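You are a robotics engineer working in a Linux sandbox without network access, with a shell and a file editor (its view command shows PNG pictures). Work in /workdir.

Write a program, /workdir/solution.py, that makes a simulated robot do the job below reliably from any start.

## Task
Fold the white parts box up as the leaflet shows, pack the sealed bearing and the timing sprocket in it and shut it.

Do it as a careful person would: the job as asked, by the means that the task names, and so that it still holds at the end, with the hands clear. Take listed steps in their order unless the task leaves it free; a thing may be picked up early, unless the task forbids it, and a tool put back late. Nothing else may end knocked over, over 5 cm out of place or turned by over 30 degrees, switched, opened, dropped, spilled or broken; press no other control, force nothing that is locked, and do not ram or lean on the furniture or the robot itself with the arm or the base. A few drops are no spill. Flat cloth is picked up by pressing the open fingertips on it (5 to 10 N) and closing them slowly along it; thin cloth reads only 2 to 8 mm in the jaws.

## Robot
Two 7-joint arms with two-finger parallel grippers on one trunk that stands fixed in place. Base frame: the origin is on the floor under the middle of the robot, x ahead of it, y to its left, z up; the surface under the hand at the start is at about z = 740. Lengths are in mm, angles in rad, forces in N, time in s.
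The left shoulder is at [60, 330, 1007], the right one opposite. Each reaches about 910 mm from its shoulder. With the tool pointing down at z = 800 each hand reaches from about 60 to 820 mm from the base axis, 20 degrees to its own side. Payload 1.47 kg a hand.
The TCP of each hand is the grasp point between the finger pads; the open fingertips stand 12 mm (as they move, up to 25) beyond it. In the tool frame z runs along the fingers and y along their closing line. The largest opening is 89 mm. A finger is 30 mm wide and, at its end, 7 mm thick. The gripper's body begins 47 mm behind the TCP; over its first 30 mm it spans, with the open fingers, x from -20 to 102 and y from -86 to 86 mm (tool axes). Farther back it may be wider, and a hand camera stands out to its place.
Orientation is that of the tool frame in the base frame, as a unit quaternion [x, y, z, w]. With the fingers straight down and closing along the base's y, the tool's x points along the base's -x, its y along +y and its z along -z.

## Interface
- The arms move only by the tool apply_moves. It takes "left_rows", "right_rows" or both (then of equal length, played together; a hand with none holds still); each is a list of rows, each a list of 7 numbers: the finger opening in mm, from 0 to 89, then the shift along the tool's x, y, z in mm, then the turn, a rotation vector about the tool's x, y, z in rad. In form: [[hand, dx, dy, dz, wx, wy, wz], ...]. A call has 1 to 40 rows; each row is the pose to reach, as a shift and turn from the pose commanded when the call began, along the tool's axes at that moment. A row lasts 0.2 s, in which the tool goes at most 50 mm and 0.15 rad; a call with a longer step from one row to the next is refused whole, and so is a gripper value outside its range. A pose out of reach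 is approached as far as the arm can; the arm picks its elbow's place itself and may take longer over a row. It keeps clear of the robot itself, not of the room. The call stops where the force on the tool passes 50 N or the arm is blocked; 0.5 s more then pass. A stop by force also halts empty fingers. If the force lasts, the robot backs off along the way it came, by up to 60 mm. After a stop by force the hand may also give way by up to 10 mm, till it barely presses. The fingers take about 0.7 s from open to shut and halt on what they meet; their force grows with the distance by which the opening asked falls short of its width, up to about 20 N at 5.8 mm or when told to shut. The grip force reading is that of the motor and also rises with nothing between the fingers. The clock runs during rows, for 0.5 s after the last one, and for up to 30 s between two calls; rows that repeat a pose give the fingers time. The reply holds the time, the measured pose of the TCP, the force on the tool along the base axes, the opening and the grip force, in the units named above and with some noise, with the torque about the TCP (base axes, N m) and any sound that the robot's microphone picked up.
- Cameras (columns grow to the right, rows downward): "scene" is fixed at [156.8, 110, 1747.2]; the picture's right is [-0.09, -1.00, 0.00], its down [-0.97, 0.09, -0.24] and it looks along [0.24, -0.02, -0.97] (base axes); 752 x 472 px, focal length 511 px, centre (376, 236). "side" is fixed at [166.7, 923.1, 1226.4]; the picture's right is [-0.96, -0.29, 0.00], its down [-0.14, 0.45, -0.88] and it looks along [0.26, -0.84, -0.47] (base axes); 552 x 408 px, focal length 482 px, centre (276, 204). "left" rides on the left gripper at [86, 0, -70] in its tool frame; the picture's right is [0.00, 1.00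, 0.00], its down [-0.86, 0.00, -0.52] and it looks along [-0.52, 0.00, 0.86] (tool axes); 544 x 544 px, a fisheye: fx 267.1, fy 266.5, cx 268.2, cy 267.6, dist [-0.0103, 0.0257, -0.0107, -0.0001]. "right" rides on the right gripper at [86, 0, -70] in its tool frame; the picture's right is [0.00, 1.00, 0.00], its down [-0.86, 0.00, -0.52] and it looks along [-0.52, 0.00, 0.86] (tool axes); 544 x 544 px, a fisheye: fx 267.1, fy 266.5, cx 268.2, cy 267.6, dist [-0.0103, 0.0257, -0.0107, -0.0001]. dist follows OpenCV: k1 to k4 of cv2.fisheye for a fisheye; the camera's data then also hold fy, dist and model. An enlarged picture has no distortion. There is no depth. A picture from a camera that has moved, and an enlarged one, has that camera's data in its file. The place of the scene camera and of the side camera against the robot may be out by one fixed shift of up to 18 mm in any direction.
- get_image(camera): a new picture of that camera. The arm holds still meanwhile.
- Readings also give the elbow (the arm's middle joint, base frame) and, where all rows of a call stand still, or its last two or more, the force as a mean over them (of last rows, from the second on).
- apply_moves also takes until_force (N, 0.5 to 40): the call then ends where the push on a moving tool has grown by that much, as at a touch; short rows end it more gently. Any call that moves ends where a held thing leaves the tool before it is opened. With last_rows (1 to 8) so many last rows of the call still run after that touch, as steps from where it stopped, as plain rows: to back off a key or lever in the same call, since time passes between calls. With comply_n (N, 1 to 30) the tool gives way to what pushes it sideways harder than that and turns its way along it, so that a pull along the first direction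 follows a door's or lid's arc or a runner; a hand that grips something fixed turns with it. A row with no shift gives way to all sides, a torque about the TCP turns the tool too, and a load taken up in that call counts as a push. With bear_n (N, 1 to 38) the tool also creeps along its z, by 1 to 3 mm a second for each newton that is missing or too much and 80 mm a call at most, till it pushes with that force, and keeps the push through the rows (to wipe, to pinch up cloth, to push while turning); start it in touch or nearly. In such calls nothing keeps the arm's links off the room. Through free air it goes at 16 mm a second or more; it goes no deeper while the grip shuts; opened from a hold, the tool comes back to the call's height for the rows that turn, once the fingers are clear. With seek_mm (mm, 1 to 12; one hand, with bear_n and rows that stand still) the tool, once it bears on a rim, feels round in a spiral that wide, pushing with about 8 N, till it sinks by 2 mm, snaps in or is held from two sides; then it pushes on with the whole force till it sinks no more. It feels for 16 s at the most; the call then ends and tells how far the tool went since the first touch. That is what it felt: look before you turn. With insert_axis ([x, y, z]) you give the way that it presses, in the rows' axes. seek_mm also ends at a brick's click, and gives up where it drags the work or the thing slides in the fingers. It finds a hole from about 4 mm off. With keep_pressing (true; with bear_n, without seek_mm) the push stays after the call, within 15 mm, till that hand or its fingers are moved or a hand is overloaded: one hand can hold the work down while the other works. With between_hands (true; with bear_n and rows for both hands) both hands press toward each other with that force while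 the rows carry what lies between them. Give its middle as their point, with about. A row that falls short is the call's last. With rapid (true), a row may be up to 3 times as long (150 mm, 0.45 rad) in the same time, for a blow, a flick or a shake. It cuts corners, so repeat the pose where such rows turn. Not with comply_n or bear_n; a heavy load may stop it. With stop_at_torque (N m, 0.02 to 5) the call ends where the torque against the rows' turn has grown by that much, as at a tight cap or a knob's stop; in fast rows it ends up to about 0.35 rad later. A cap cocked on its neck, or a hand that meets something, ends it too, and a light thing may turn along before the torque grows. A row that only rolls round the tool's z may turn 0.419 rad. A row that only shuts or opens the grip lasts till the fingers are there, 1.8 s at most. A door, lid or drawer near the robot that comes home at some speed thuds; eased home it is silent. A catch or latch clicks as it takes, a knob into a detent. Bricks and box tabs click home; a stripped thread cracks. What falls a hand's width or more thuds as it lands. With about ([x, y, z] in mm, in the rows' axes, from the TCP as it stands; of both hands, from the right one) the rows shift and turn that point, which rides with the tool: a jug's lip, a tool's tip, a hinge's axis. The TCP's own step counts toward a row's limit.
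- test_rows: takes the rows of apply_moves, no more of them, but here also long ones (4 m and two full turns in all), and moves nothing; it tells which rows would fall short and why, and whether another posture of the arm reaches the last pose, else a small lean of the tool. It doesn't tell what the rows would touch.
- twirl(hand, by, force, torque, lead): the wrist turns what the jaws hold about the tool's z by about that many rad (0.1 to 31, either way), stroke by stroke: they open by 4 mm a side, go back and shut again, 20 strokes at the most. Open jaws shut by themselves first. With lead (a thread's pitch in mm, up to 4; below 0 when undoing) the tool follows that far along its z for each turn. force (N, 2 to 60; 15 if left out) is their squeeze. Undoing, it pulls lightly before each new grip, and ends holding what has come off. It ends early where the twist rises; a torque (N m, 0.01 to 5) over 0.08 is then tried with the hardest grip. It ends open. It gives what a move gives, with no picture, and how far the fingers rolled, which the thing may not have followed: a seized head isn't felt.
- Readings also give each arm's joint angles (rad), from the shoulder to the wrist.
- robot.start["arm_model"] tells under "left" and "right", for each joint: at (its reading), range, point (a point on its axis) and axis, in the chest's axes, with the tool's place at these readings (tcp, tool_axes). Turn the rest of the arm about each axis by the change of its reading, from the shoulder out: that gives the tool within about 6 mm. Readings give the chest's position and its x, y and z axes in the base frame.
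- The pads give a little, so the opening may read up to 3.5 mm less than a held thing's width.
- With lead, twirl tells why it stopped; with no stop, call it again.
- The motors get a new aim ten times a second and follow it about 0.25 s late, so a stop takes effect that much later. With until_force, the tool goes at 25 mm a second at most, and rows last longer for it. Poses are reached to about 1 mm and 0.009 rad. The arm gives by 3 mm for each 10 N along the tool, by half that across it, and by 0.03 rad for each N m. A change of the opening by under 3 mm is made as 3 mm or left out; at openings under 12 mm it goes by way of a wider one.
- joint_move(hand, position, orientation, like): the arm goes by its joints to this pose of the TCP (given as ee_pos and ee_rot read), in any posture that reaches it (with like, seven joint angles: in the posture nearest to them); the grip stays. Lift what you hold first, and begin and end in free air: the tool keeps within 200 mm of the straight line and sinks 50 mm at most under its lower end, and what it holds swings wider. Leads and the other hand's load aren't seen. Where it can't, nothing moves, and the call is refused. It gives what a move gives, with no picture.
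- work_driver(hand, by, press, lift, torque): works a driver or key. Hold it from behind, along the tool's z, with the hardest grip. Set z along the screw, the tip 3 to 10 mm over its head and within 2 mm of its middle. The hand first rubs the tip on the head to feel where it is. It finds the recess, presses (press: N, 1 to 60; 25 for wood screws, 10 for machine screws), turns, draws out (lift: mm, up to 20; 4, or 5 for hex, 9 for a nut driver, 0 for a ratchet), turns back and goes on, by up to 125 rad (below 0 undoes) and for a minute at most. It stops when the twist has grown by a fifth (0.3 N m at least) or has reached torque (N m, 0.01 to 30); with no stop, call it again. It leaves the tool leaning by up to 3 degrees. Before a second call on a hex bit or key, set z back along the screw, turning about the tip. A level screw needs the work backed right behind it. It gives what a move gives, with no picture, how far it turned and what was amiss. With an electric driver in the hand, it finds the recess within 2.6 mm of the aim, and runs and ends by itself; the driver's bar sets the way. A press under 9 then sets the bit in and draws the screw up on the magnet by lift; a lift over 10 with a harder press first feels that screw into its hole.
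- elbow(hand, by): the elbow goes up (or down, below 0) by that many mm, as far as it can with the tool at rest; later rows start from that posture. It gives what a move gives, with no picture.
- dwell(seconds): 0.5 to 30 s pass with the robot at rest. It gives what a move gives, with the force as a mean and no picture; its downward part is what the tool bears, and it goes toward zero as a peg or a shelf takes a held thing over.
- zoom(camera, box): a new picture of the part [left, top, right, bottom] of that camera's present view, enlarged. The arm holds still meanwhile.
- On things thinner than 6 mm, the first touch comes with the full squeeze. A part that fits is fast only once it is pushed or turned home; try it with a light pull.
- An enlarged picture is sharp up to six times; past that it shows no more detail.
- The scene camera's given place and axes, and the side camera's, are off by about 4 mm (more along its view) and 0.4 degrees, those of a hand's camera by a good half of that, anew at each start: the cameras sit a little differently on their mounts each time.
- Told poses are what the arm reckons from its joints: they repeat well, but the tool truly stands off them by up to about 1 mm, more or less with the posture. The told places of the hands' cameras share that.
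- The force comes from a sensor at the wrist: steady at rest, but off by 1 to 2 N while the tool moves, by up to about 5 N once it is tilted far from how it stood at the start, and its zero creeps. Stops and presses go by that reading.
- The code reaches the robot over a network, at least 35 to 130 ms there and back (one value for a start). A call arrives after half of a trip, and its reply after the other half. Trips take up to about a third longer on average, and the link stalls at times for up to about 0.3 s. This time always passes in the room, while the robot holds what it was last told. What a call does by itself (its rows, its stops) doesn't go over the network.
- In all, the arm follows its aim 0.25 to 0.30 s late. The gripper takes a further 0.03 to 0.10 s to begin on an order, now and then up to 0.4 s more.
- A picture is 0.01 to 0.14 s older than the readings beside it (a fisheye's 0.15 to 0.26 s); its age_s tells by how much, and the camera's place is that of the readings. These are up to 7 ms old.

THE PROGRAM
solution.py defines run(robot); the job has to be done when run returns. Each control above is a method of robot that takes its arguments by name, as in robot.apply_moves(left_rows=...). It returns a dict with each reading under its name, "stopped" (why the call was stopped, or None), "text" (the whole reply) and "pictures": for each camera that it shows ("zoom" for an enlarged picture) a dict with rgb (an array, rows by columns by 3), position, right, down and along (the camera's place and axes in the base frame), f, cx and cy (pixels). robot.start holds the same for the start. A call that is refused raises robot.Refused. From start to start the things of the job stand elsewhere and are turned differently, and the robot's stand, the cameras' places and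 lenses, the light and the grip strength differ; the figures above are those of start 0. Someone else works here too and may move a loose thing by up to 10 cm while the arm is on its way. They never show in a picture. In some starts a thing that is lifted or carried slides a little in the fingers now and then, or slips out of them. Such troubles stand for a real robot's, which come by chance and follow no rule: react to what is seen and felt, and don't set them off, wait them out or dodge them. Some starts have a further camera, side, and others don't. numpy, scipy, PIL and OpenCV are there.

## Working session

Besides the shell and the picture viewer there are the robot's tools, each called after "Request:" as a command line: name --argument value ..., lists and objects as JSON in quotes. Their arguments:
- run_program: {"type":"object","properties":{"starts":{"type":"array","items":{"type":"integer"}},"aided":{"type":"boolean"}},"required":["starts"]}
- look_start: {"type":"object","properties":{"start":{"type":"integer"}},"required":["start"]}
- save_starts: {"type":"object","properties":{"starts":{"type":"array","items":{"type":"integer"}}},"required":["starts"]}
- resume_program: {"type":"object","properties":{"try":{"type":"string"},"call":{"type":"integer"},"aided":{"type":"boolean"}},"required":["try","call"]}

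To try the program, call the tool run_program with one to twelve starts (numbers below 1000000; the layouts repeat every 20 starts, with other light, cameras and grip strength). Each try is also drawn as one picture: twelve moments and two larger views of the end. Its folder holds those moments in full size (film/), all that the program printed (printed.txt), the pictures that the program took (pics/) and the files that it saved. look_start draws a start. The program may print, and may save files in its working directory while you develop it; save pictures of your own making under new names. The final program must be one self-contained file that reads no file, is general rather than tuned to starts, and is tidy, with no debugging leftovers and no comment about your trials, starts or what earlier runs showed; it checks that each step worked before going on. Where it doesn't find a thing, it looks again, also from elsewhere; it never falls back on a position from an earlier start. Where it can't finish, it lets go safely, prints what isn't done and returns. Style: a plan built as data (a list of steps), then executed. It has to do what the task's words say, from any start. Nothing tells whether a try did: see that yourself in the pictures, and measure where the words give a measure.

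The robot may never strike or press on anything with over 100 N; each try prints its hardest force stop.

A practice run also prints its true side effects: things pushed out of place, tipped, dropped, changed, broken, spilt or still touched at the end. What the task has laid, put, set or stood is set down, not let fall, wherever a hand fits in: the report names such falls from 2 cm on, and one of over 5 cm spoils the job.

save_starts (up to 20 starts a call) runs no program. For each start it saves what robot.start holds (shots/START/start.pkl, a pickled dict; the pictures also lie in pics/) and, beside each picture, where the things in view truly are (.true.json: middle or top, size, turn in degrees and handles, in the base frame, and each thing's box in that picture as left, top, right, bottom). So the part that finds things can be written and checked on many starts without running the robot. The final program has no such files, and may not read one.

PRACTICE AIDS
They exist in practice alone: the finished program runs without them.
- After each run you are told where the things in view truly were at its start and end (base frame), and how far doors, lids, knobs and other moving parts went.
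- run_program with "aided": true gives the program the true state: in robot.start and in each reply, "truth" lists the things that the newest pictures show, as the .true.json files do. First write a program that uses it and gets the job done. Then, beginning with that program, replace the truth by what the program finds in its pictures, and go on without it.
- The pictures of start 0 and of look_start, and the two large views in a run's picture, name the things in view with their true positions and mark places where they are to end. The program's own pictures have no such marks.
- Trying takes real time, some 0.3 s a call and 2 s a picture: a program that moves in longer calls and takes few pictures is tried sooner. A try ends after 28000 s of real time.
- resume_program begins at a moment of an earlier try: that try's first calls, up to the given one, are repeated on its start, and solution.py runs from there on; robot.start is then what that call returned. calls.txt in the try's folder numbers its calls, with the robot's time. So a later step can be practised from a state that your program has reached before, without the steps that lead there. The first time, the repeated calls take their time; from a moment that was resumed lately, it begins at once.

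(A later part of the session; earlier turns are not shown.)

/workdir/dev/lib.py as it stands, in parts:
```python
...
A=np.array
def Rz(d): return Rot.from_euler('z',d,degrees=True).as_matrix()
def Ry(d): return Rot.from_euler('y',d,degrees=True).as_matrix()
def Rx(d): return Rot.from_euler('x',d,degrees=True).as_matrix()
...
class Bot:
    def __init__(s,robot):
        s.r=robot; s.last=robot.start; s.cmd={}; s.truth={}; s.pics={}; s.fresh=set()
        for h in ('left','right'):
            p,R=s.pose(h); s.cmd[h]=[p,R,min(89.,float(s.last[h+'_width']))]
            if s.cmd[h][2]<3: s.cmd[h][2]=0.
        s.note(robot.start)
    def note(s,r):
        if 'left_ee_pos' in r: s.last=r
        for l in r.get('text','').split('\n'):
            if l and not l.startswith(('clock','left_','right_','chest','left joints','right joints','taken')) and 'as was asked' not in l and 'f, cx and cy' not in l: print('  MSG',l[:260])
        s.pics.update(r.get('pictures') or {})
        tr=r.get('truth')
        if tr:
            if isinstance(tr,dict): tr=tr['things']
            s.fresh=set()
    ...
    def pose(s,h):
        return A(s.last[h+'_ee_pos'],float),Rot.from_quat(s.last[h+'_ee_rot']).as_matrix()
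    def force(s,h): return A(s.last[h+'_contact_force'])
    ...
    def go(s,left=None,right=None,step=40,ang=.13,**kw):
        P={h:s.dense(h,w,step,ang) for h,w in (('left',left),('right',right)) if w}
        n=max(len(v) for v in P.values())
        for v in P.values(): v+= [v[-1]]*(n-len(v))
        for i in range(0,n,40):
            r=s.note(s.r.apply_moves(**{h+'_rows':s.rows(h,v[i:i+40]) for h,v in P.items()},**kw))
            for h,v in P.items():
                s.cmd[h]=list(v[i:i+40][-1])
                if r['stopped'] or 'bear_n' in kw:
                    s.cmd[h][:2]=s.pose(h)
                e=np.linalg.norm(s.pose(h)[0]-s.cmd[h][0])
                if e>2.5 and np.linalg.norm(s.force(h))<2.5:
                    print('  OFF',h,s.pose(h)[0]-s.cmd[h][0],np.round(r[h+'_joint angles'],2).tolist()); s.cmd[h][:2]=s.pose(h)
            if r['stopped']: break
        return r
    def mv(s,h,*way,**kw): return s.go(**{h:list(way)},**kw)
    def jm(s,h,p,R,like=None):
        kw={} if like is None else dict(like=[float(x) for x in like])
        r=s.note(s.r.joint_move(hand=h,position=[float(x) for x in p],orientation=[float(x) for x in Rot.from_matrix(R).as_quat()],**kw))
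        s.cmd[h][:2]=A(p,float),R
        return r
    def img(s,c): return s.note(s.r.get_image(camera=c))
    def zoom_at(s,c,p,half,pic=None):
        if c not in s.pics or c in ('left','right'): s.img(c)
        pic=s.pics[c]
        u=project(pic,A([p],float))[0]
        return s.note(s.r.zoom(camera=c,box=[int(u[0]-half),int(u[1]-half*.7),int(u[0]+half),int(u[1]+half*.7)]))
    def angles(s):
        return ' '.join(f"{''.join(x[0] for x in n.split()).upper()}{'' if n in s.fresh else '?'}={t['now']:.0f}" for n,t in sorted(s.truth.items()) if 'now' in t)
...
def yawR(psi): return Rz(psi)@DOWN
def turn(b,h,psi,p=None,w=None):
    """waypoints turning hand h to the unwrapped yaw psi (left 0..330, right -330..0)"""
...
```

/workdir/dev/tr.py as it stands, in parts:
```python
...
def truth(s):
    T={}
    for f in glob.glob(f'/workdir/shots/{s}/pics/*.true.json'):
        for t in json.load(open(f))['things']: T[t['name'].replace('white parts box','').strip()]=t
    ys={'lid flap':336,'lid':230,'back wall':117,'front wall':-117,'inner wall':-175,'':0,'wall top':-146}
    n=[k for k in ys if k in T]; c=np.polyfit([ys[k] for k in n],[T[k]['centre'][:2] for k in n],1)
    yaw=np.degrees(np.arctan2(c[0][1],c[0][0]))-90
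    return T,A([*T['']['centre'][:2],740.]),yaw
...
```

Request:
resume_program --try "015_start7" --call 20 --aided true

```text
start 7: the program ran to its end; ended at 72 s after 45 calls; force stops 0; side effects: parts carton is still touched; picture: runs/016_start7/film.png
truly, at the start (base frame, mm): white parts box middle [490.0, 57.0, 741.0], turned 1.0 degrees; sealed bearing middle [323.0, -253.0, 749.0], turned -153.0 degrees; white parts box inside top [489.0, 59.0, 743.0], turned 1.0 degrees; timing sprocket middle [423.0, -283.0, 750.0], turned 103.0 degrees; white parts box back wall middle [487.0, 174.0, 741.0], turned to -0.0 degrees (shut 90.0, open 0.0); white parts box left side middle [377.0, 54.0, 741.0], turned to 0.0 degrees (shut 90.0, open 0.0); white parts box left back ear middle [375.0, 171.0, 741.0], turned to 0.0 degrees (shut 90.0, open 0.0); white parts box right side middle [602.0, 60.0, 741.0], turned to 0.0 degrees (shut 90.0, open 0.0); white parts box right back ear middle [598.0, 176.0, 741.0], turned to 0.0 degrees (shut 90.0, open 0.0); white parts box front wall middle [493.0, -60.0, 741.0], turned to -0.0 degrees (shut 90.0, open 0.0); white parts box lid middle [484.0, 286.0, 741.0], turned to 0.0 degrees (shut 90.0, open 0.0); white parts box left front ear middle [381.0, -64.0, 741.0], turned to -0.0 degrees (shut 90.0, open 0.0); white parts box left lid wing middle [382.0, 287.0, 741.0], turned to 0.0 degrees (shut 90.0, open 0.0); white parts box wall top middle [493.0, -89.0, 741.0], turned to -0.0 degrees (shut 90.0, open 0.0); white parts box right front ear middle [605.0, -58.0, 741.0], turned to -0.0 degrees (shut 90.0, open 0.0); white parts box right lid wing middle [585.0, 292.0, 741.0], turned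 to 0.0 degrees (shut 90.0, open 0.0)
truly, at the end (base frame, mm): white parts box middle [491.0, 57.0, 741.0], turned 1.0 degrees; sealed bearing middle [323.0, -253.0, 749.0], turned -153.0 degrees; white parts box inside top [491.0, 58.0, 743.0], turned 1.0 degrees; timing sprocket middle [423.0, -283.0, 750.0], turned 103.0 degrees; white parts box left side middle [379.0, 54.0, 742.0], turned to 0.1 degrees (shut 90.0, open 0.0); white parts box back wall middle [488.0, 174.0, 741.0], turned to 0.0 degrees (shut 90.0, open 0.0); white parts box front wall middle [494.0, -61.0, 742.0], turned to 0.0 degrees (shut 90.0, open 0.0); white parts box left back ear middle [376.0, 171.0, 742.0], turned to -0.0 degrees (shut 90.0, open 0.0); white parts box left front ear middle [382.0, -64.0, 742.0], turned to -0.0 degrees (shut 90.0, open 0.0); white parts box right side middle [603.0, 59.0, 742.0], turned to 0.0 degrees (shut 90.0, open 0.0); white parts box wall top middle [494.0, -90.0, 742.0], turned to -0.0 degrees (shut 90.0, open 0.0); white parts box inner wall middle [495.0, -118.0, 742.0], turned to -0.0 degrees (shut 90.0, open 0.0); white parts box right back ear middle [600.0, 176.0, 742.0], turned to 0.0 degrees (shut 90.0, open 0.0); white parts box right front ear middle [606.0, -58.0, 742.0], turned to -0.0 degrees (shut 90.0, open 0.0); white parts box lid middle [485.0, 286.0, 742.0], turned to -0.0 degrees (shut 90.0, open 0.0); white parts box left lid wing middle [383.0, 287.0, 741.0], turned to 0.0 degrees (shut 90.0, open 0.0)
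truly, parts that move: white parts box back wall turns from 90 (shut) to 0 (open) degrees: -0 at the start, -0 to -0 on the way, 0 at the end; white parts box left side turns from 90 (shut) to 0 (open) degrees: 0 at the start, 0 to 13.7 on the way, 0.1 at the end; white parts box left back ear turns from 90 (shut) to 0 (open) degrees: 0 at the start, 0 to 0 on the way, -0 at the end; white parts box right side turns from 90 (shut) to 0 (open) degrees: 0 at the start, 0 to 0 on the way, 0 at the end; white parts box right back ear turns from 90 (shut) to 0 (open) degrees: 0 at the start, 0 to 0 on the way, 0 at the end; white parts box front wall turns from 90 (shut) to 0 (open) degrees: -0 at the start, -0 to -0 on the way, 0 at the end; white parts box lid turns from 90 (shut) to 0 (open) degrees: 0 at the start, 0 to 0 on the way, -0 at the end; white parts box left front ear turns from 90 (shut) to 0 (open) degrees: -0 at the start, -0 to -0 on the way, -0 at the end
[-139.     0.     2.5] [-138.8    0.     4.9] [ 0.2 -0.  -0.4] [ 1.4  0.5 25.5] 1.1 [490.0, 57.0, 741.0]
[-139.     0.    -0.5] [-138.8    0.3    1.2] [-0.2  0.1 -0.3] [ 1.4  0.5 25.8] 1.1 [490.0, 57.0, 741.0]
[-130.    -1.5    0. ] [-136.5   -0.1    0.9] [-9.6 -0.9  0.7] [ 1.8  0.2 25.2] 0.3 [491.0, 57.0, 741.0]
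[-129.8   -1.     5.5] [-135.8    0.     6.1] [-9.   0.1 -1.6] [ 1.9  0.1 25.3] 6.3 [491.0, 57.0, 741.0]
[-129.2   -1.    10. ] [-135.1    0.    10. ] [-8.9 -0.2 -2.3] [ 1.9  0.1 25.2] 10.8 [491.0, 57.0, 741.0]
[-128.2   -1.    14.5] [-134.5   -0.1   14. ] [-8.6  0.4 -2.5] [ 2.   0.3 25.2] 13.7 [491.0, 57.0, 741.0]
[-126.9   -1.    18.8] [-126.4   -0.7   20.2] [-0.7  0.  -0.3] [ 2.   0.1 25.4] 0.1 [491.0, 57.0, 741.0]
[-125.1   -1.    23. ] [-124.7   -0.4   24.5] [-0.5  0.  -0.5] [ 1.9  0.2 25.4] 0.1 [491.0, 57.0, 741.0]
[-123.   -1.   27.] [-122.7   -0.8   28.6] [-0.2  0.  -0.2] [ 1.9  0.2 25.5] 0.1 [491.0, 57.0, 741.0]
[-118    0   27] [-118.     0.1   29. ] [-0.2  0.2 -0.4] [ 1.9  0.2 25.5] 0.1 [491.0, 57.0, 741.0]
[-112    0   27] [-111.4    0.5   28.3] [-0.4  0.2 -0.3] [ 1.8  0.2 25.3] 0.1 [491.0, 57.0, 741.0]
[-106    0   27] [-106.     0.6   28.5] [-0.  -0.3 -0.2] [ 1.8  0.3 25.5] 0.1 [491.0, 57.0, 741.0]
[-100    0   27] [-99.5   0.9  28.2] [-0.1  0.  -0.1] [ 1.7  0.1 25.3] 0.1 [491.0, 57.0, 741.0]
[-94   0  27] [-93.4   1.   28.9] [-0.3 -0.3 -0.1] [ 1.7  0.3 25.4] 0.1 [491.0, 57.0, 741.0]
[-88   0  27] [-88.    0.9  28.3] [-0.3 -0.1 -0.1] [ 1.7  0.1 25.5] 0.1 [491.0, 57.0, 741.0]
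[-82   0  27] [-81.6   0.6  28.6] [-0.1 -0.2 -0.4] [ 1.7  0.2 25.3] 0.1 [491.0, 57.0, 741.0]
[-88   0  27] [-87.7   0.8  28.1] [-0.  -0.2 -0.2] [ 1.8  0.1 25.5] 0.1 [491.0, 57.0, 741.0]
[-94   0  27] [-93.9   0.8  28.6] [ 0.1 -0.3 -0.1] [ 1.7  0.2 25.4] 0.1 [491.0, 57.0, 741.0]
[-100    0   27] [-99.8   0.7  28.7] [-0.  -0.3 -0.3] [ 1.6  0.2 25.4] 0.1 [491.0, 57.0, 741.0]
[-106    0   27] [-106.     0.5   28.7] [ 0.2 -0.2 -0.4] [ 1.7  0.4 25.5] 0.1 [491.0, 57.0, 741.0]
[-112    0   27] [-111.3    0.7   28.8] [ 0.1 -0.2 -0.4] [ 1.6  0.2 25.4] 0.1 [491.0, 57.0, 741.0]
[-120    0   27] [-120.     0.3   28.7] [ 0.1 -0.6 -0.3] [ 1.6  0.2 25.5] 0.1 [491.0, 57.0, 741.0]
```

```bash
cd /workdir/dev; python3 - <<'E'
s=open('lib.py').read()
s=s.replace("""        s.note(robot.start)
""","""        s.note(robot.start)
        s.log={}
        if robot.start['clock']>0 and 'RESUME' in globals():
            k=min(RESUME,key=lambda c:abs(c-robot.start['clock']) if c<=robot.start['clock']+.01 else 1e9)
            s.cmd={h:[A(v[0]),A(v[1]),v[2]] for h,v in RESUME[k].items()}; print('resumed',k,robot.start['clock'])
    def save(s):
        s.log[s.last['clock']]={h:[v[0].tolist(),v[1].tolist(),float(v[2])] for h,v in s.cmd.items()}
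        open('state.txt','w').write(repr(s.log))
""")
s=s.replace("            if r['stopped']: break","            s.save()\n            if r['stopped']: break")
s=s.replace("        s.cmd[h][:2]=A(p,float),R\n","        s.cmd[h][:2]=A(p,float),R; s.save()\n")
open('lib.py','w').write(s)
E
cat > mk <<'E'
#!/usr/bin/env python3
import sys,glob,os
os.chdir('/workdir/dev'); a=sys.argv[1:]; pre=''
if a[0]=='-r':
    d=glob.glob('/workdir/runs/%03d_*'%int(a[1]))[0]; c=int(a[2]); a=a[3:]
    t=float(open(d+'/calls.txt').read().split('\n')[c-1].split()[1])
    st=eval(open(glob.glob(d+'/**/state.txt',recursive=True)[0]).read())
    k=max(x for x in st if x<=t+.06); pre='RESUME=%r\n'%{k:st[k]}; print(d,'call',c,t,'state',k)
open('../solution.py','w').write(pre+''.join(open(f).read() for f in a))
E
cat > e6.py <<'E'
def run(robot):
    b=Bot(robot); o=A([490,57,740.]); B=Rz(1.4); Y=1.4
    W=lambda x,y,z:o+B@[x,y,z]
    tip=A([-15,0,24.])
    def T(x,y,z,al=0):
        R=B@Ry(-al)@yawR(0); return (W(x,y,z)-R@tip,R)
    cur=lambda:(b.pose('right')[0]+b.pose('right')[1]@tip-o)@B
    b.cmd['right'][:2]=T(-129.1,-1.4,4.8)
    def step(c,sp=.5,al=0):
        r=b.mv('right',T(*c,al),T(*c,al),T(*c,al),step=sp); b.zoom_at('side',W(-108,0,20),40)
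        F=b.force('right')@B
        print(A(c),cur(),F,b.force('left')@B,b.truth['left side']['now'],b.truth['box']['centre'])
        return F
    step([-139,0,3],1)
    step([-139,0,-.7],1)
    step([-130,-1.5,.5],1)
    for th in (5,10,15,20,25,30):
        t=np.radians(th)
        F=step([-130+52*(1-np.cos(t)),-1,1+52*np.sin(t)],1,th/2)
        if F[0]>-1: return
    for x in (-118,-112,-106,-100,-94,-88,-82):
        step([x,0,27],2,15)
    for x in (-88,-94,-100,-106,-112,-120):
        step([x,0,27],2,15)
E
./mk lib.py e6.py
```

```text
(no output)
```

Request:
resume_program --try "015_start7" --call 20 --aided true

```text
start 7: the program ran to its end; ended at 73 s after 45 calls; force stops 0; side effects: parts carton is still touched; picture: runs/017_start7/film.png
truly, at the start (base frame, mm): white parts box middle [490.0, 57.0, 741.0], turned 1.0 degrees; sealed bearing middle [323.0, -253.0, 749.0], turned -153.0 degrees; white parts box inside top [489.0, 59.0, 743.0], turned 1.0 degrees; timing sprocket middle [423.0, -283.0, 750.0], turned 103.0 degrees; white parts box back wall middle [487.0, 174.0, 741.0], turned to -0.0 degrees (shut 90.0, open 0.0); white parts box left side middle [377.0, 54.0, 741.0], turned to 0.0 degrees (shut 90.0, open 0.0); white parts box left back ear middle [375.0, 171.0, 741.0], turned to 0.0 degrees (shut 90.0, open 0.0); white parts box right side middle [602.0, 60.0, 741.0], turned to 0.0 degrees (shut 90.0, open 0.0); white parts box right back ear middle [598.0, 176.0, 741.0], turned to 0.0 degrees (shut 90.0, open 0.0); white parts box front wall middle [493.0, -60.0, 741.0], turned to -0.0 degrees (shut 90.0, open 0.0); white parts box lid middle [484.0, 286.0, 741.0], turned to 0.0 degrees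 (shut 90.0, open 0.0); white parts box left front ear middle [381.0, -64.0, 741.0], turned to -0.0 degrees (shut 90.0, open 0.0); white parts box left lid wing middle [382.0, 287.0, 741.0], turned to 0.0 degrees (shut 90.0, open 0.0); white parts box wall top middle [493.0, -89.0, 741.0], turned to -0.0 degrees (shut 90.0, open 0.0); white parts box right front ear middle [605.0, -58.0, 741.0], turned to -0.0 degrees (shut 90.0, open 0.0); white parts box right lid wing middle [585.0, 292.0, 741.0], turned to 0.0 degrees (shut 90.0, open 0.0)
truly, at the end (base frame, mm): white parts box middle [495.0, 58.0, 741.0], turned 1.0 degrees; sealed bearing middle [323.0, -253.0, 749.0], turned -153.0 degrees; white parts box inside top [495.0, 59.0, 743.0], turned 1.0 degrees; timing sprocket middle [423.0, -283.0, 750.0], turned 103.0 degrees; white parts box left side middle [389.0, 56.0, 758.0], turned to 41.3 degrees (shut 90.0, open 0.0); white parts box back wall middle [493.0, 175.0, 741.0], turned to 0.0 degrees (shut 90.0, open 0.0); white parts box left front ear middle [391.0, -62.0, 758.0], turned to -0.0 degrees (shut 90.0, open 0.0); white parts box front wall middle [497.0, -60.0, 742.0], turned to 0.0 degrees (shut 90.0, open 0.0); white parts box left back ear middle [387.0, 173.0, 758.0], turned to 0.0 degrees (shut 90.0, open 0.0); white parts box right side middle [607.0, 60.0, 742.0], turned to 0.0 degrees (shut 90.0, open 0.0); white parts box wall top middle [497.0, -88.0, 742.0], turned to -0.0 degrees (shut 90.0, open 0.0); white parts box inner wall middle [498.0, -117.0, 742.0], turned to -0.0 degrees (shut 90.0, open 0.0); white parts box right back ear middle [605.0, 176.0, 742.0], turned to 0.0 degrees (shut 90.0, open 0.0); white parts box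 right front ear middle [609.0, -58.0, 742.0], turned to 0.0 degrees (shut 90.0, open 0.0); white parts box lid middle [491.0, 287.0, 742.0], turned to -0.0 degrees (shut 90.0, open 0.0); white parts box left lid wing middle [389.0, 289.0, 742.0], turned to 0.0 degrees (shut 90.0, open 0.0)
truly, parts that move: white parts box back wall turns from 90 (shut) to 0 (open) degrees: -0 at the start, -0 to -0 on the way, 0 at the end; white parts box left side turns from 90 (shut) to 0 (open) degrees: 0 at the start, 0 to 80.7 on the way, 41.3 at the end; white parts box left back ear turns from 90 (shut) to 0 (open) degrees: 0 at the start, 0 to 0 on the way, 0 at the end; white parts box right side turns from 90 (shut) to 0 (open) degrees: 0 at the start, 0 to 0 on the way, 0 at the end; white parts box right back ear turns from 90 (shut) to 0 (open) degrees: 0 at the start, 0 to 0 on the way, 0 at the end; white parts box front wall turns from 90 (shut) to 0 (open) degrees: -0 at the start, -0 to -0 on the way, 0 at the end; white parts box lid turns from 90 (shut) to 0 (open) degrees: 0 at the start, 0 to 0 on the way, -0 at the end; white parts box left front ear turns from 90 (shut) to 0 (open) degrees: -0 at the start, -0 to -0 on the way, -0 at the end
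[-139    0    3] [-138.7    0.6    3.1] [-0.1  0.1 -0.3] [ 1.4  0.4 25.5] 1.2 [490.0, 57.0, 741.0]
[-139.     0.    -0.7] [-139.     0.5    0. ] [0.3 0.2 0.5] [ 1.4  0.4 25.6] 1.2 [490.0, 57.0, 741.0]
[-130.    -1.5    0.5] [-136.5   -0.5    0.2] [-9.8 -1.   1.4] [ 1.9  0.4 25.4] 1.1 [491.0, 57.0, 741.0]
[-129.8   -1.     5.5] [-136.    -0.4    3.9] [-8.7 -1.5 -1.7] [ 1.8  0.2 25.3] 5.5 [491.0, 57.0, 741.0]
[-129.2   -1.    10. ] [-135.3   -0.4    7.9] [-8.  -0.9 -2.2] [ 2.   0.2 25.4] 9.9 [491.0, 57.0, 741.0]
[-128.2   -1.    14.5] [-134.6   -0.4   12.3] [-8.6  0.2 -3.3] [ 2.1  0.1 25.3] 15.0 [491.0, 57.0, 741.0]
[-126.9   -1.    18.8] [-133.    -0.4   16.5] [-8.6  0.1 -2.6] [ 2.1  0.  25.2] 20.0 [491.0, 57.0, 741.0]
[-125.1   -1.    23. ] [-131.3   -0.2   21.3] [-8.6 -0.4 -1.7] [ 2.2 -0.1 25. ] 25.7 [491.0, 57.0, 741.0]
[-123.   -1.   27.] [-128.8   -0.5   26.4] [-7.7 -0.4 -1.1] [ 2.5  0.  25. ] 32.0 [491.0, 57.0, 741.0]
[-118    0   27] [-127.3    0.3   27.1] [-14.1  -3.9   3.4] [ 3.1  0.1 24.7] 34.2 [491.0, 57.0, 741.0]
[-112    0   27] [-124.1    1.5   28. ] [-18.4  -4.8   6.9] [ 6.1  0.7 23.3] 35.9 [493.0, 57.0, 741.0]
[-106    0   27] [-109.4    1.3   27.3] [-6.6 -0.2  0.5] [ 7.1  0.7 23.3] 52.4 [495.0, 58.0, 741.0]
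[-100    0   27] [-103.3    1.4   27.6] [-6.  -0.1  1. ] [ 7.   0.9 23.4] 59.8 [495.0, 58.0, 741.0]
[-94   0  27] [-97.    1.5  27.2] [-4.9  0.3  0.9] [ 6.8  0.6 23.4] 66.6 [495.0, 58.0, 741.0]
[-88   0  27] [-89.8   1.   27.1] [-4.5 -0.2  0.4] [ 6.7  0.7 23.4] 74.7 [495.0, 58.0, 741.0]
[-82   0  27] [-86.6   1.2  27.1] [-7.1 -0.9  1.8] [ 7.   0.8 23.4] 80.7 [495.0, 58.0, 741.0]
[-88   0  27] [-89.2   1.3  26.4] [-3.1  1.5 -2. ] [ 6.6  0.7 23.5] 75.0 [495.0, 58.0, 741.0]
[-94   0  27] [-93.5   0.2  26.6] [-1.9  0.4 -1.3] [ 6.5  0.7 23.6] 70.6 [495.0, 58.0, 741.0]
[-100    0   27] [-100.     0.3   26.8] [-1.3 -0.7 -1.1] [ 6.4  0.8 23.6] 63.7 [495.0, 58.0, 741.0]
[-106    0   27] [-105.7    0.4   26.6] [-0.9 -0.2 -0.9] [ 6.1  1.  23.7] 57.2 [495.0, 58.0, 741.0]
[-112    0   27] [-112.2    0.4   27.2] [-1.2  0.1 -0.2] [ 6.3  0.8 23.6] 49.8 [495.0, 58.0, 741.0]
[-120    0   27] [-119.4    0.6   27. ] [ 0.1 -0.4 -0.4] [ 6.1  0.9 23.9] 41.3 [495.0, 58.0, 741.0]
```

```bash
cd /workdir/dev; python3 - <<'E'
s=open('lib.py').read()
s=s.replace("""        open('state.txt','w').write(repr(s.log))
""","""        open('state.txt','w').write(repr(s.log))
        with open('data.txt','a') as f: f.write(repr([(h,s.last[h+'_joint angles'],s.cmd[h][0].tolist(),s.cmd[h][1].tolist(),s.last[h+'_ee_pos'],s.last[h+'_ee_rot'],s.last[h+'_contact_force'],s.last[h+'_torque']) for h in s.cmd])+'\\n')
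""")
open('lib.py','w').write(s)
E
cat > prim.py <<'E'
TIP=24.
Z=A([0,0,1.])
class Box:
    def __init__(s,b):
        s.b=b
    def update(s,cam='scene'):
        b=s.b; b.img(cam); T=b.truth
        if 'box' not in b.fresh: b.img('side')
        s.o=A([*T['box']['centre'][:2],740.])
        ys={'lid flap':336,'lid':230,'back wall':117,'front wall':-117,'inner wall':-175,'box':0,'wall top':-146}
        n=[k for k in ys if k in T and k in b.fresh]; c=np.polyfit([ys[k] for k in n],[T[k]['centre'][:2] for k in n],1) if len(n)>2 else None
        s.yaw=T['box']['yaw']
        if c is not None:
            y=np.degrees(np.arctan2(c[0][1],c[0][0]))-90
            if abs(y-s.yaw)<.8: s.yaw=y
        s.B=Rz(s.yaw)
    def W(s,x,y,z): return s.o+s.B@[x,y,z]
def hold(b,h,p,R,F,tip=A([0,0,TIP])):
    p=p-R@tip
    b.mv(h,(p+[0,0,12],R))
    b.mv(h,(p+[0,0,3],R),step=4)
    c=p-[0,0,6]
    for i in range(4):
        b.mv(h,(c,R),(None,None),(None,None),step=3); e=b.force(h)-F
        if np.abs(e).max()<2.5: break
        c=c+e*.55
    print('hold',b.force(h))
def fold(b,h,hinge,u,L,R,over,name,N=9):
    """hinge: point on the hinge line at table level; u: outward unit vector"""
    t=np.cross(Z,u); tip=A([15*np.sign(-(u@R[:,0])),0,TIP])
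    P=lambda a,z,s=0:(hinge+u*a+Z*z+t*s-R@tip,R)
    def cur():
        p,RR=b.pose(h); d=p+RR@tip-hinge; return A([d@u,d[2],d@t])
    def F(): f=b.force(h); return A([f@u,f[2],f@t])
    def rep(tag):
        b.img('side'); print(tag,cur(),F(),b.truth[name]['now'],b.truth['box']['centre'],b.truth['box']['yaw'])
    still=[(None,None)]*2
    b.mv(h,P(L+5,8)); b.mv(h,P(L+5,-4),step=1,until_force=2); z0=cur()[1]; print('z0',z0)
    def bite(n):
        c=A([L-n*.7,z0-.3,0])
        b.mv(h,P(L+2,z0-.3),step=2)
        for i in range(3):
            b.mv(h,P(*c),*still,step=1.5); f=F(); 
            e=A([f[0]-n,f[1]-1,f[2]])
            if np.abs(e).max()<1.5: break
            c+=e*[.7,.4,.5]
        return c,cur()
    c,e=bite(6); rep('bite1')
    b.mv(h,P(*(c+[0,4,0])),step=.5); rep('lift1')
    b.mv(h,P(e[0]+2,c[1]+3,0),step=1); 
    c,e=bite(N); rep('bite2')
    def arc(th,dz=0,pre=1): a=np.radians(th); return P(e[0]+(c[0]-e[0])*pre-L*(1-np.cos(a)),c[1]+2*min(1,th/5)+L*np.sin(a)+dz,c[2]*pre)
    b.mv(h,*[arc(a) for a in np.arange(1,12,1.)],*[arc(a) for a in np.arange(12,46,2.)],step=5); rep('lift2')
    b.mv(h,P(e[0]+3,25),P(e[0]+3,z0+2),step=4); rep('rest')
    r=L-8
    way=[P(e[0]-2,z0+2)]
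    for th in range(20,91,5):
        a=np.radians(th); way.append(P(e[0]-L+L*np.cos(a)+1.5*np.sin(a)-4,L*np.sin(a)+1.5-12))
    b.mv(h,*way,step=5); rep('90')
    last=90
    for ov in over:
        way=[]
        for th in range(last+5,ov+1,5):
            a=np.radians(th); rr=L-12; way.append(P(e[0]-L+rr*np.cos(a)+1.5*np.sin(a)-3*np.sin(a),1.5+rr*np.sin(a)-1.5*np.cos(a)+3*np.cos(a)))
        b.mv(h,*way,step=5); rep(ov)
        b.mv(h,*way[::-1],P(e[0]-L+25,L-12),step=8); rep('rest'); 
    b.mv(h,P(e[0]-L+25,L+20))
E
cat > e7.py <<'E'
def run(robot):
    b=Bot(robot); x=Box(b); x.update(); W=x.W; Y=x.yaw; B=x.B
    b.go(left=turn(b,'left',270+Y,W(0,60,150),0),right=turn(b,'right',Y,W(-165,-35,150),0))
    hold(b,'left',W(0,35,3),B@Rx(-20)@yawR(270),B@[3,0,28])
    fold(b,'right',W(-86.5,-35,0),B@[-1,0,0],52,B@yawR(0),[110,130,150,165],'left side')
    b.note(robot.dwell(seconds=20)); b.img('side'); print(b.angles())
    b.note(robot.dwell(seconds=30)); b.img('side'); print(b.angles())
E
./mk lib.py prim.py e7.py
```

```text
(no output)
```

Request:
run_program --starts '[7]' --aided true

```text
start 7: the program ran to its end; ended at 132 s after 50 calls; force stops 0; side effects: parts carton is still touched; picture: runs/018_start7/film.png
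truly, at the start (base frame, mm): white parts box middle [490.0, 57.0, 741.0], turned 1.0 degrees; sealed bearing middle [323.0, -253.0, 749.0], turned -153.0 degrees; white parts box inside top [489.0, 59.0, 743.0], turned 1.0 degrees; timing sprocket middle [423.0, -283.0, 750.0], turned 103.0 degrees; white parts box back wall middle [487.0, 174.0, 741.0], turned to -0.0 degrees (shut 90.0, open 0.0); white parts box left side middle [377.0, 54.0, 741.0], turned to 0.0 degrees (shut 90.0, open 0.0); white parts box left back ear middle [375.0, 171.0, 741.0], turned to 0.0 degrees (shut 90.0, open 0.0); white parts box right side middle [602.0, 60.0, 741.0], turned to 0.0 degrees (shut 90.0, open 0.0); white parts box right back ear middle [598.0, 176.0, 741.0], turned to 0.0 degrees (shut 90.0, open 0.0); white parts box front wall middle [493.0, -60.0, 741.0], turned to -0.0 degrees (shut 90.0, open 0.0); white parts box lid middle [484.0, 286.0, 741.0], turned to 0.0 degrees (shut 90.0, open 0.0); white parts box left front ear middle [381.0, -64.0, 741.0], turned to -0.0 degrees (shut 90.0, open 0.0); white parts box left lid wing middle [382.0, 287.0, 741.0], turned to 0.0 degrees (shut 90.0, open 0.0); white parts box wall top middle [493.0, -89.0, 741.0], turned to -0.0 degrees (shut 90.0, open 0.0); white parts box right front ear middle [605.0, -58.0, 741.0], turned to -0.0 degrees (shut 90.0, open 0.0); white parts box right lid wing middle [585.0, 292.0, 741.0], turned to 0.0 degrees (shut 90.0, open 0.0)
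truly, at the end (base frame, mm): white parts box middle [507.0, 61.0, 741.0], turned 6.0 degrees; sealed bearing middle [323.0, -253.0, 749.0], turned -153.0 degrees; white parts box inside top [507.0, 63.0, 743.0], turned 6.0 degrees; timing sprocket middle [423.0, -283.0, 750.0], turned 103.0 degrees; white parts box back wall middle [495.0, 178.0, 741.0], turned to 0.0 degrees (shut 90.0, open 0.0); white parts box left side middle [395.0, 50.0, 742.0], turned to 0.9 degrees (shut 90.0, open 0.0); white parts box left back ear middle [384.0, 166.0, 742.0], turned to 0.0 degrees (shut 90.0, open 0.0); white parts box left front ear middle [407.0, -67.0, 742.0], turned to -0.0 degrees (shut 90.0, open 0.0); white parts box right side middle [618.0, 72.0, 742.0], turned to 0.0 degrees (shut 90.0, open 0.0); white parts box right back ear middle [607.0, 188.0, 742.0], turned to 0.0 degrees (shut 90.0, open 0.0); white parts box front wall middle [518.0, -56.0, 741.0], turned to -0.0 degrees (shut 90.0, open 0.0); white parts box wall top middle [521.0, -84.0, 741.0], turned to 0.0 degrees (shut 90.0, open 0.0); white parts box lid middle [484.0, 289.0, 741.0], turned to -0.0 degrees (shut 90.0, open 0.0); white parts box right front ear middle [630.0, -45.0, 742.0], turned to 0.1 degrees (shut 90.0, open 0.0); white parts box left lid wing middle [382.0, 282.0, 742.0], turned to 0.0 degrees (shut 90.0, open 0.0); white parts box inner wall middle [524.0, -113.0, 741.0], turned to -0.0 degrees (shut 90.0, open 0.0)
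truly, parts that move: white parts box back wall turns from 90 (shut) to 0 (open) degrees: -0 at the start, -0 to -0 on the way, 0 at the end; white parts box left side turns from 90 (shut) to 0 (open) degrees: 0 at the start, 0 to 0.9 on the way, 0.9 at the end; white parts box left back ear turns from 90 (shut) to 0 (open) degrees: 0 at the start, 0 to 0 on the way, 0 at the end; white parts box right side turns from 90 (shut) to 0 (open) degrees: 0 at the start, 0 to 0 on the way, 0 at the end; white parts box right back ear turns from 90 (shut) to 0 (open) degrees: 0 at the start, 0 to 0 on the way, 0 at the end; white parts box front wall turns from 90 (shut) to 0 (open) degrees: -0 at the start, -0 to -0 on the way, -0 at the end; white parts box lid turns from 90 (shut) to 0 (open) degrees: 0 at the start, 0 to 0 on the way, -0 at the end; white parts box left front ear turns from 90 (shut) to 0 (open) degrees: -0 at the start, -0 to -0 on the way, -0 at the end
hold [ 2.7 -0.2 26.6]
z0 0.1304807877853591
bite1 [43.   0.1  1. ] [1.4 0.1 0.5] -0.0 [496.0, 58.0, 741.0] 3.0
lift1 [39.8  2.9  1.5] [ 1.5 -0.3  0.5] 0.8 [499.0, 59.0, 741.0] 4.0
bite2 [35.1  0.3  1. ] [2.5 0.5 0.4] 0.1 [503.0, 60.0, 741.0] 5.0
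lift2 [15.4 37.9  0.7] [ 0.4 -0.1 -0.1] 0.9 [507.0, 61.0, 741.0] 6.0
rest [38.1  2.3  0.3] [ 0.1  0.5 -0.1] 0.9 [507.0, 61.0, 741.0] 6.0
90 [-20.1  41.2   0.6] [ 0.2 -0.1 -0. ] 0.9 [507.0, 61.0, 741.0] 6.0
110 [-31.8  38.5   0.2] [-0.2  0.   0.1] 0.9 [507.0, 61.0, 741.0] 6.0
rest [ 7.7 40.1  0.6] [-0.1  0.   0.1] 0.9 [507.0, 61.0, 741.0] 6.0
130 [-44.2  31.4   0.2] [ 0.1  0.1 -0.1] 0.9 [507.0, 61.0, 741.0] 6.0
rest [ 7.9 39.6  0.4] [0.  0.  0.2] 0.9 [507.0, 61.0, 741.0] 6.0
150 [-52.9  20.1   0.2] [-0.1 -0.1 -0.3] 0.9 [507.0, 61.0, 741.0] 6.0
rest [ 8.3 39.8  1. ] [ 0.3 -0.4  0.2] 0.9 [507.0, 61.0, 741.0] 6.0
165 [-56.1   9.9   0.2] [-0.2 -0.2  0.1] 0.9 [507.0, 61.0, 741.0] 6.0
rest [ 7.8 39.8 -0.1] [-0.  -0.3 -0.3] 0.9 [507.0, 61.0, 741.0] 6.0
BW=0 FW=-0 IW=-0 LBE=0 LFE=0 LLW=0 LS=1 L=-0 RBE=0 RFE=0 RLW?=0 RS=0 WT=0
BW=0 FW=-0 IW=-0 LBE=0 LFE=-0 LLW=0 LS=1 L=-0 RBE=0 RFE=0 RLW?=0 RS=0 WT=0
```

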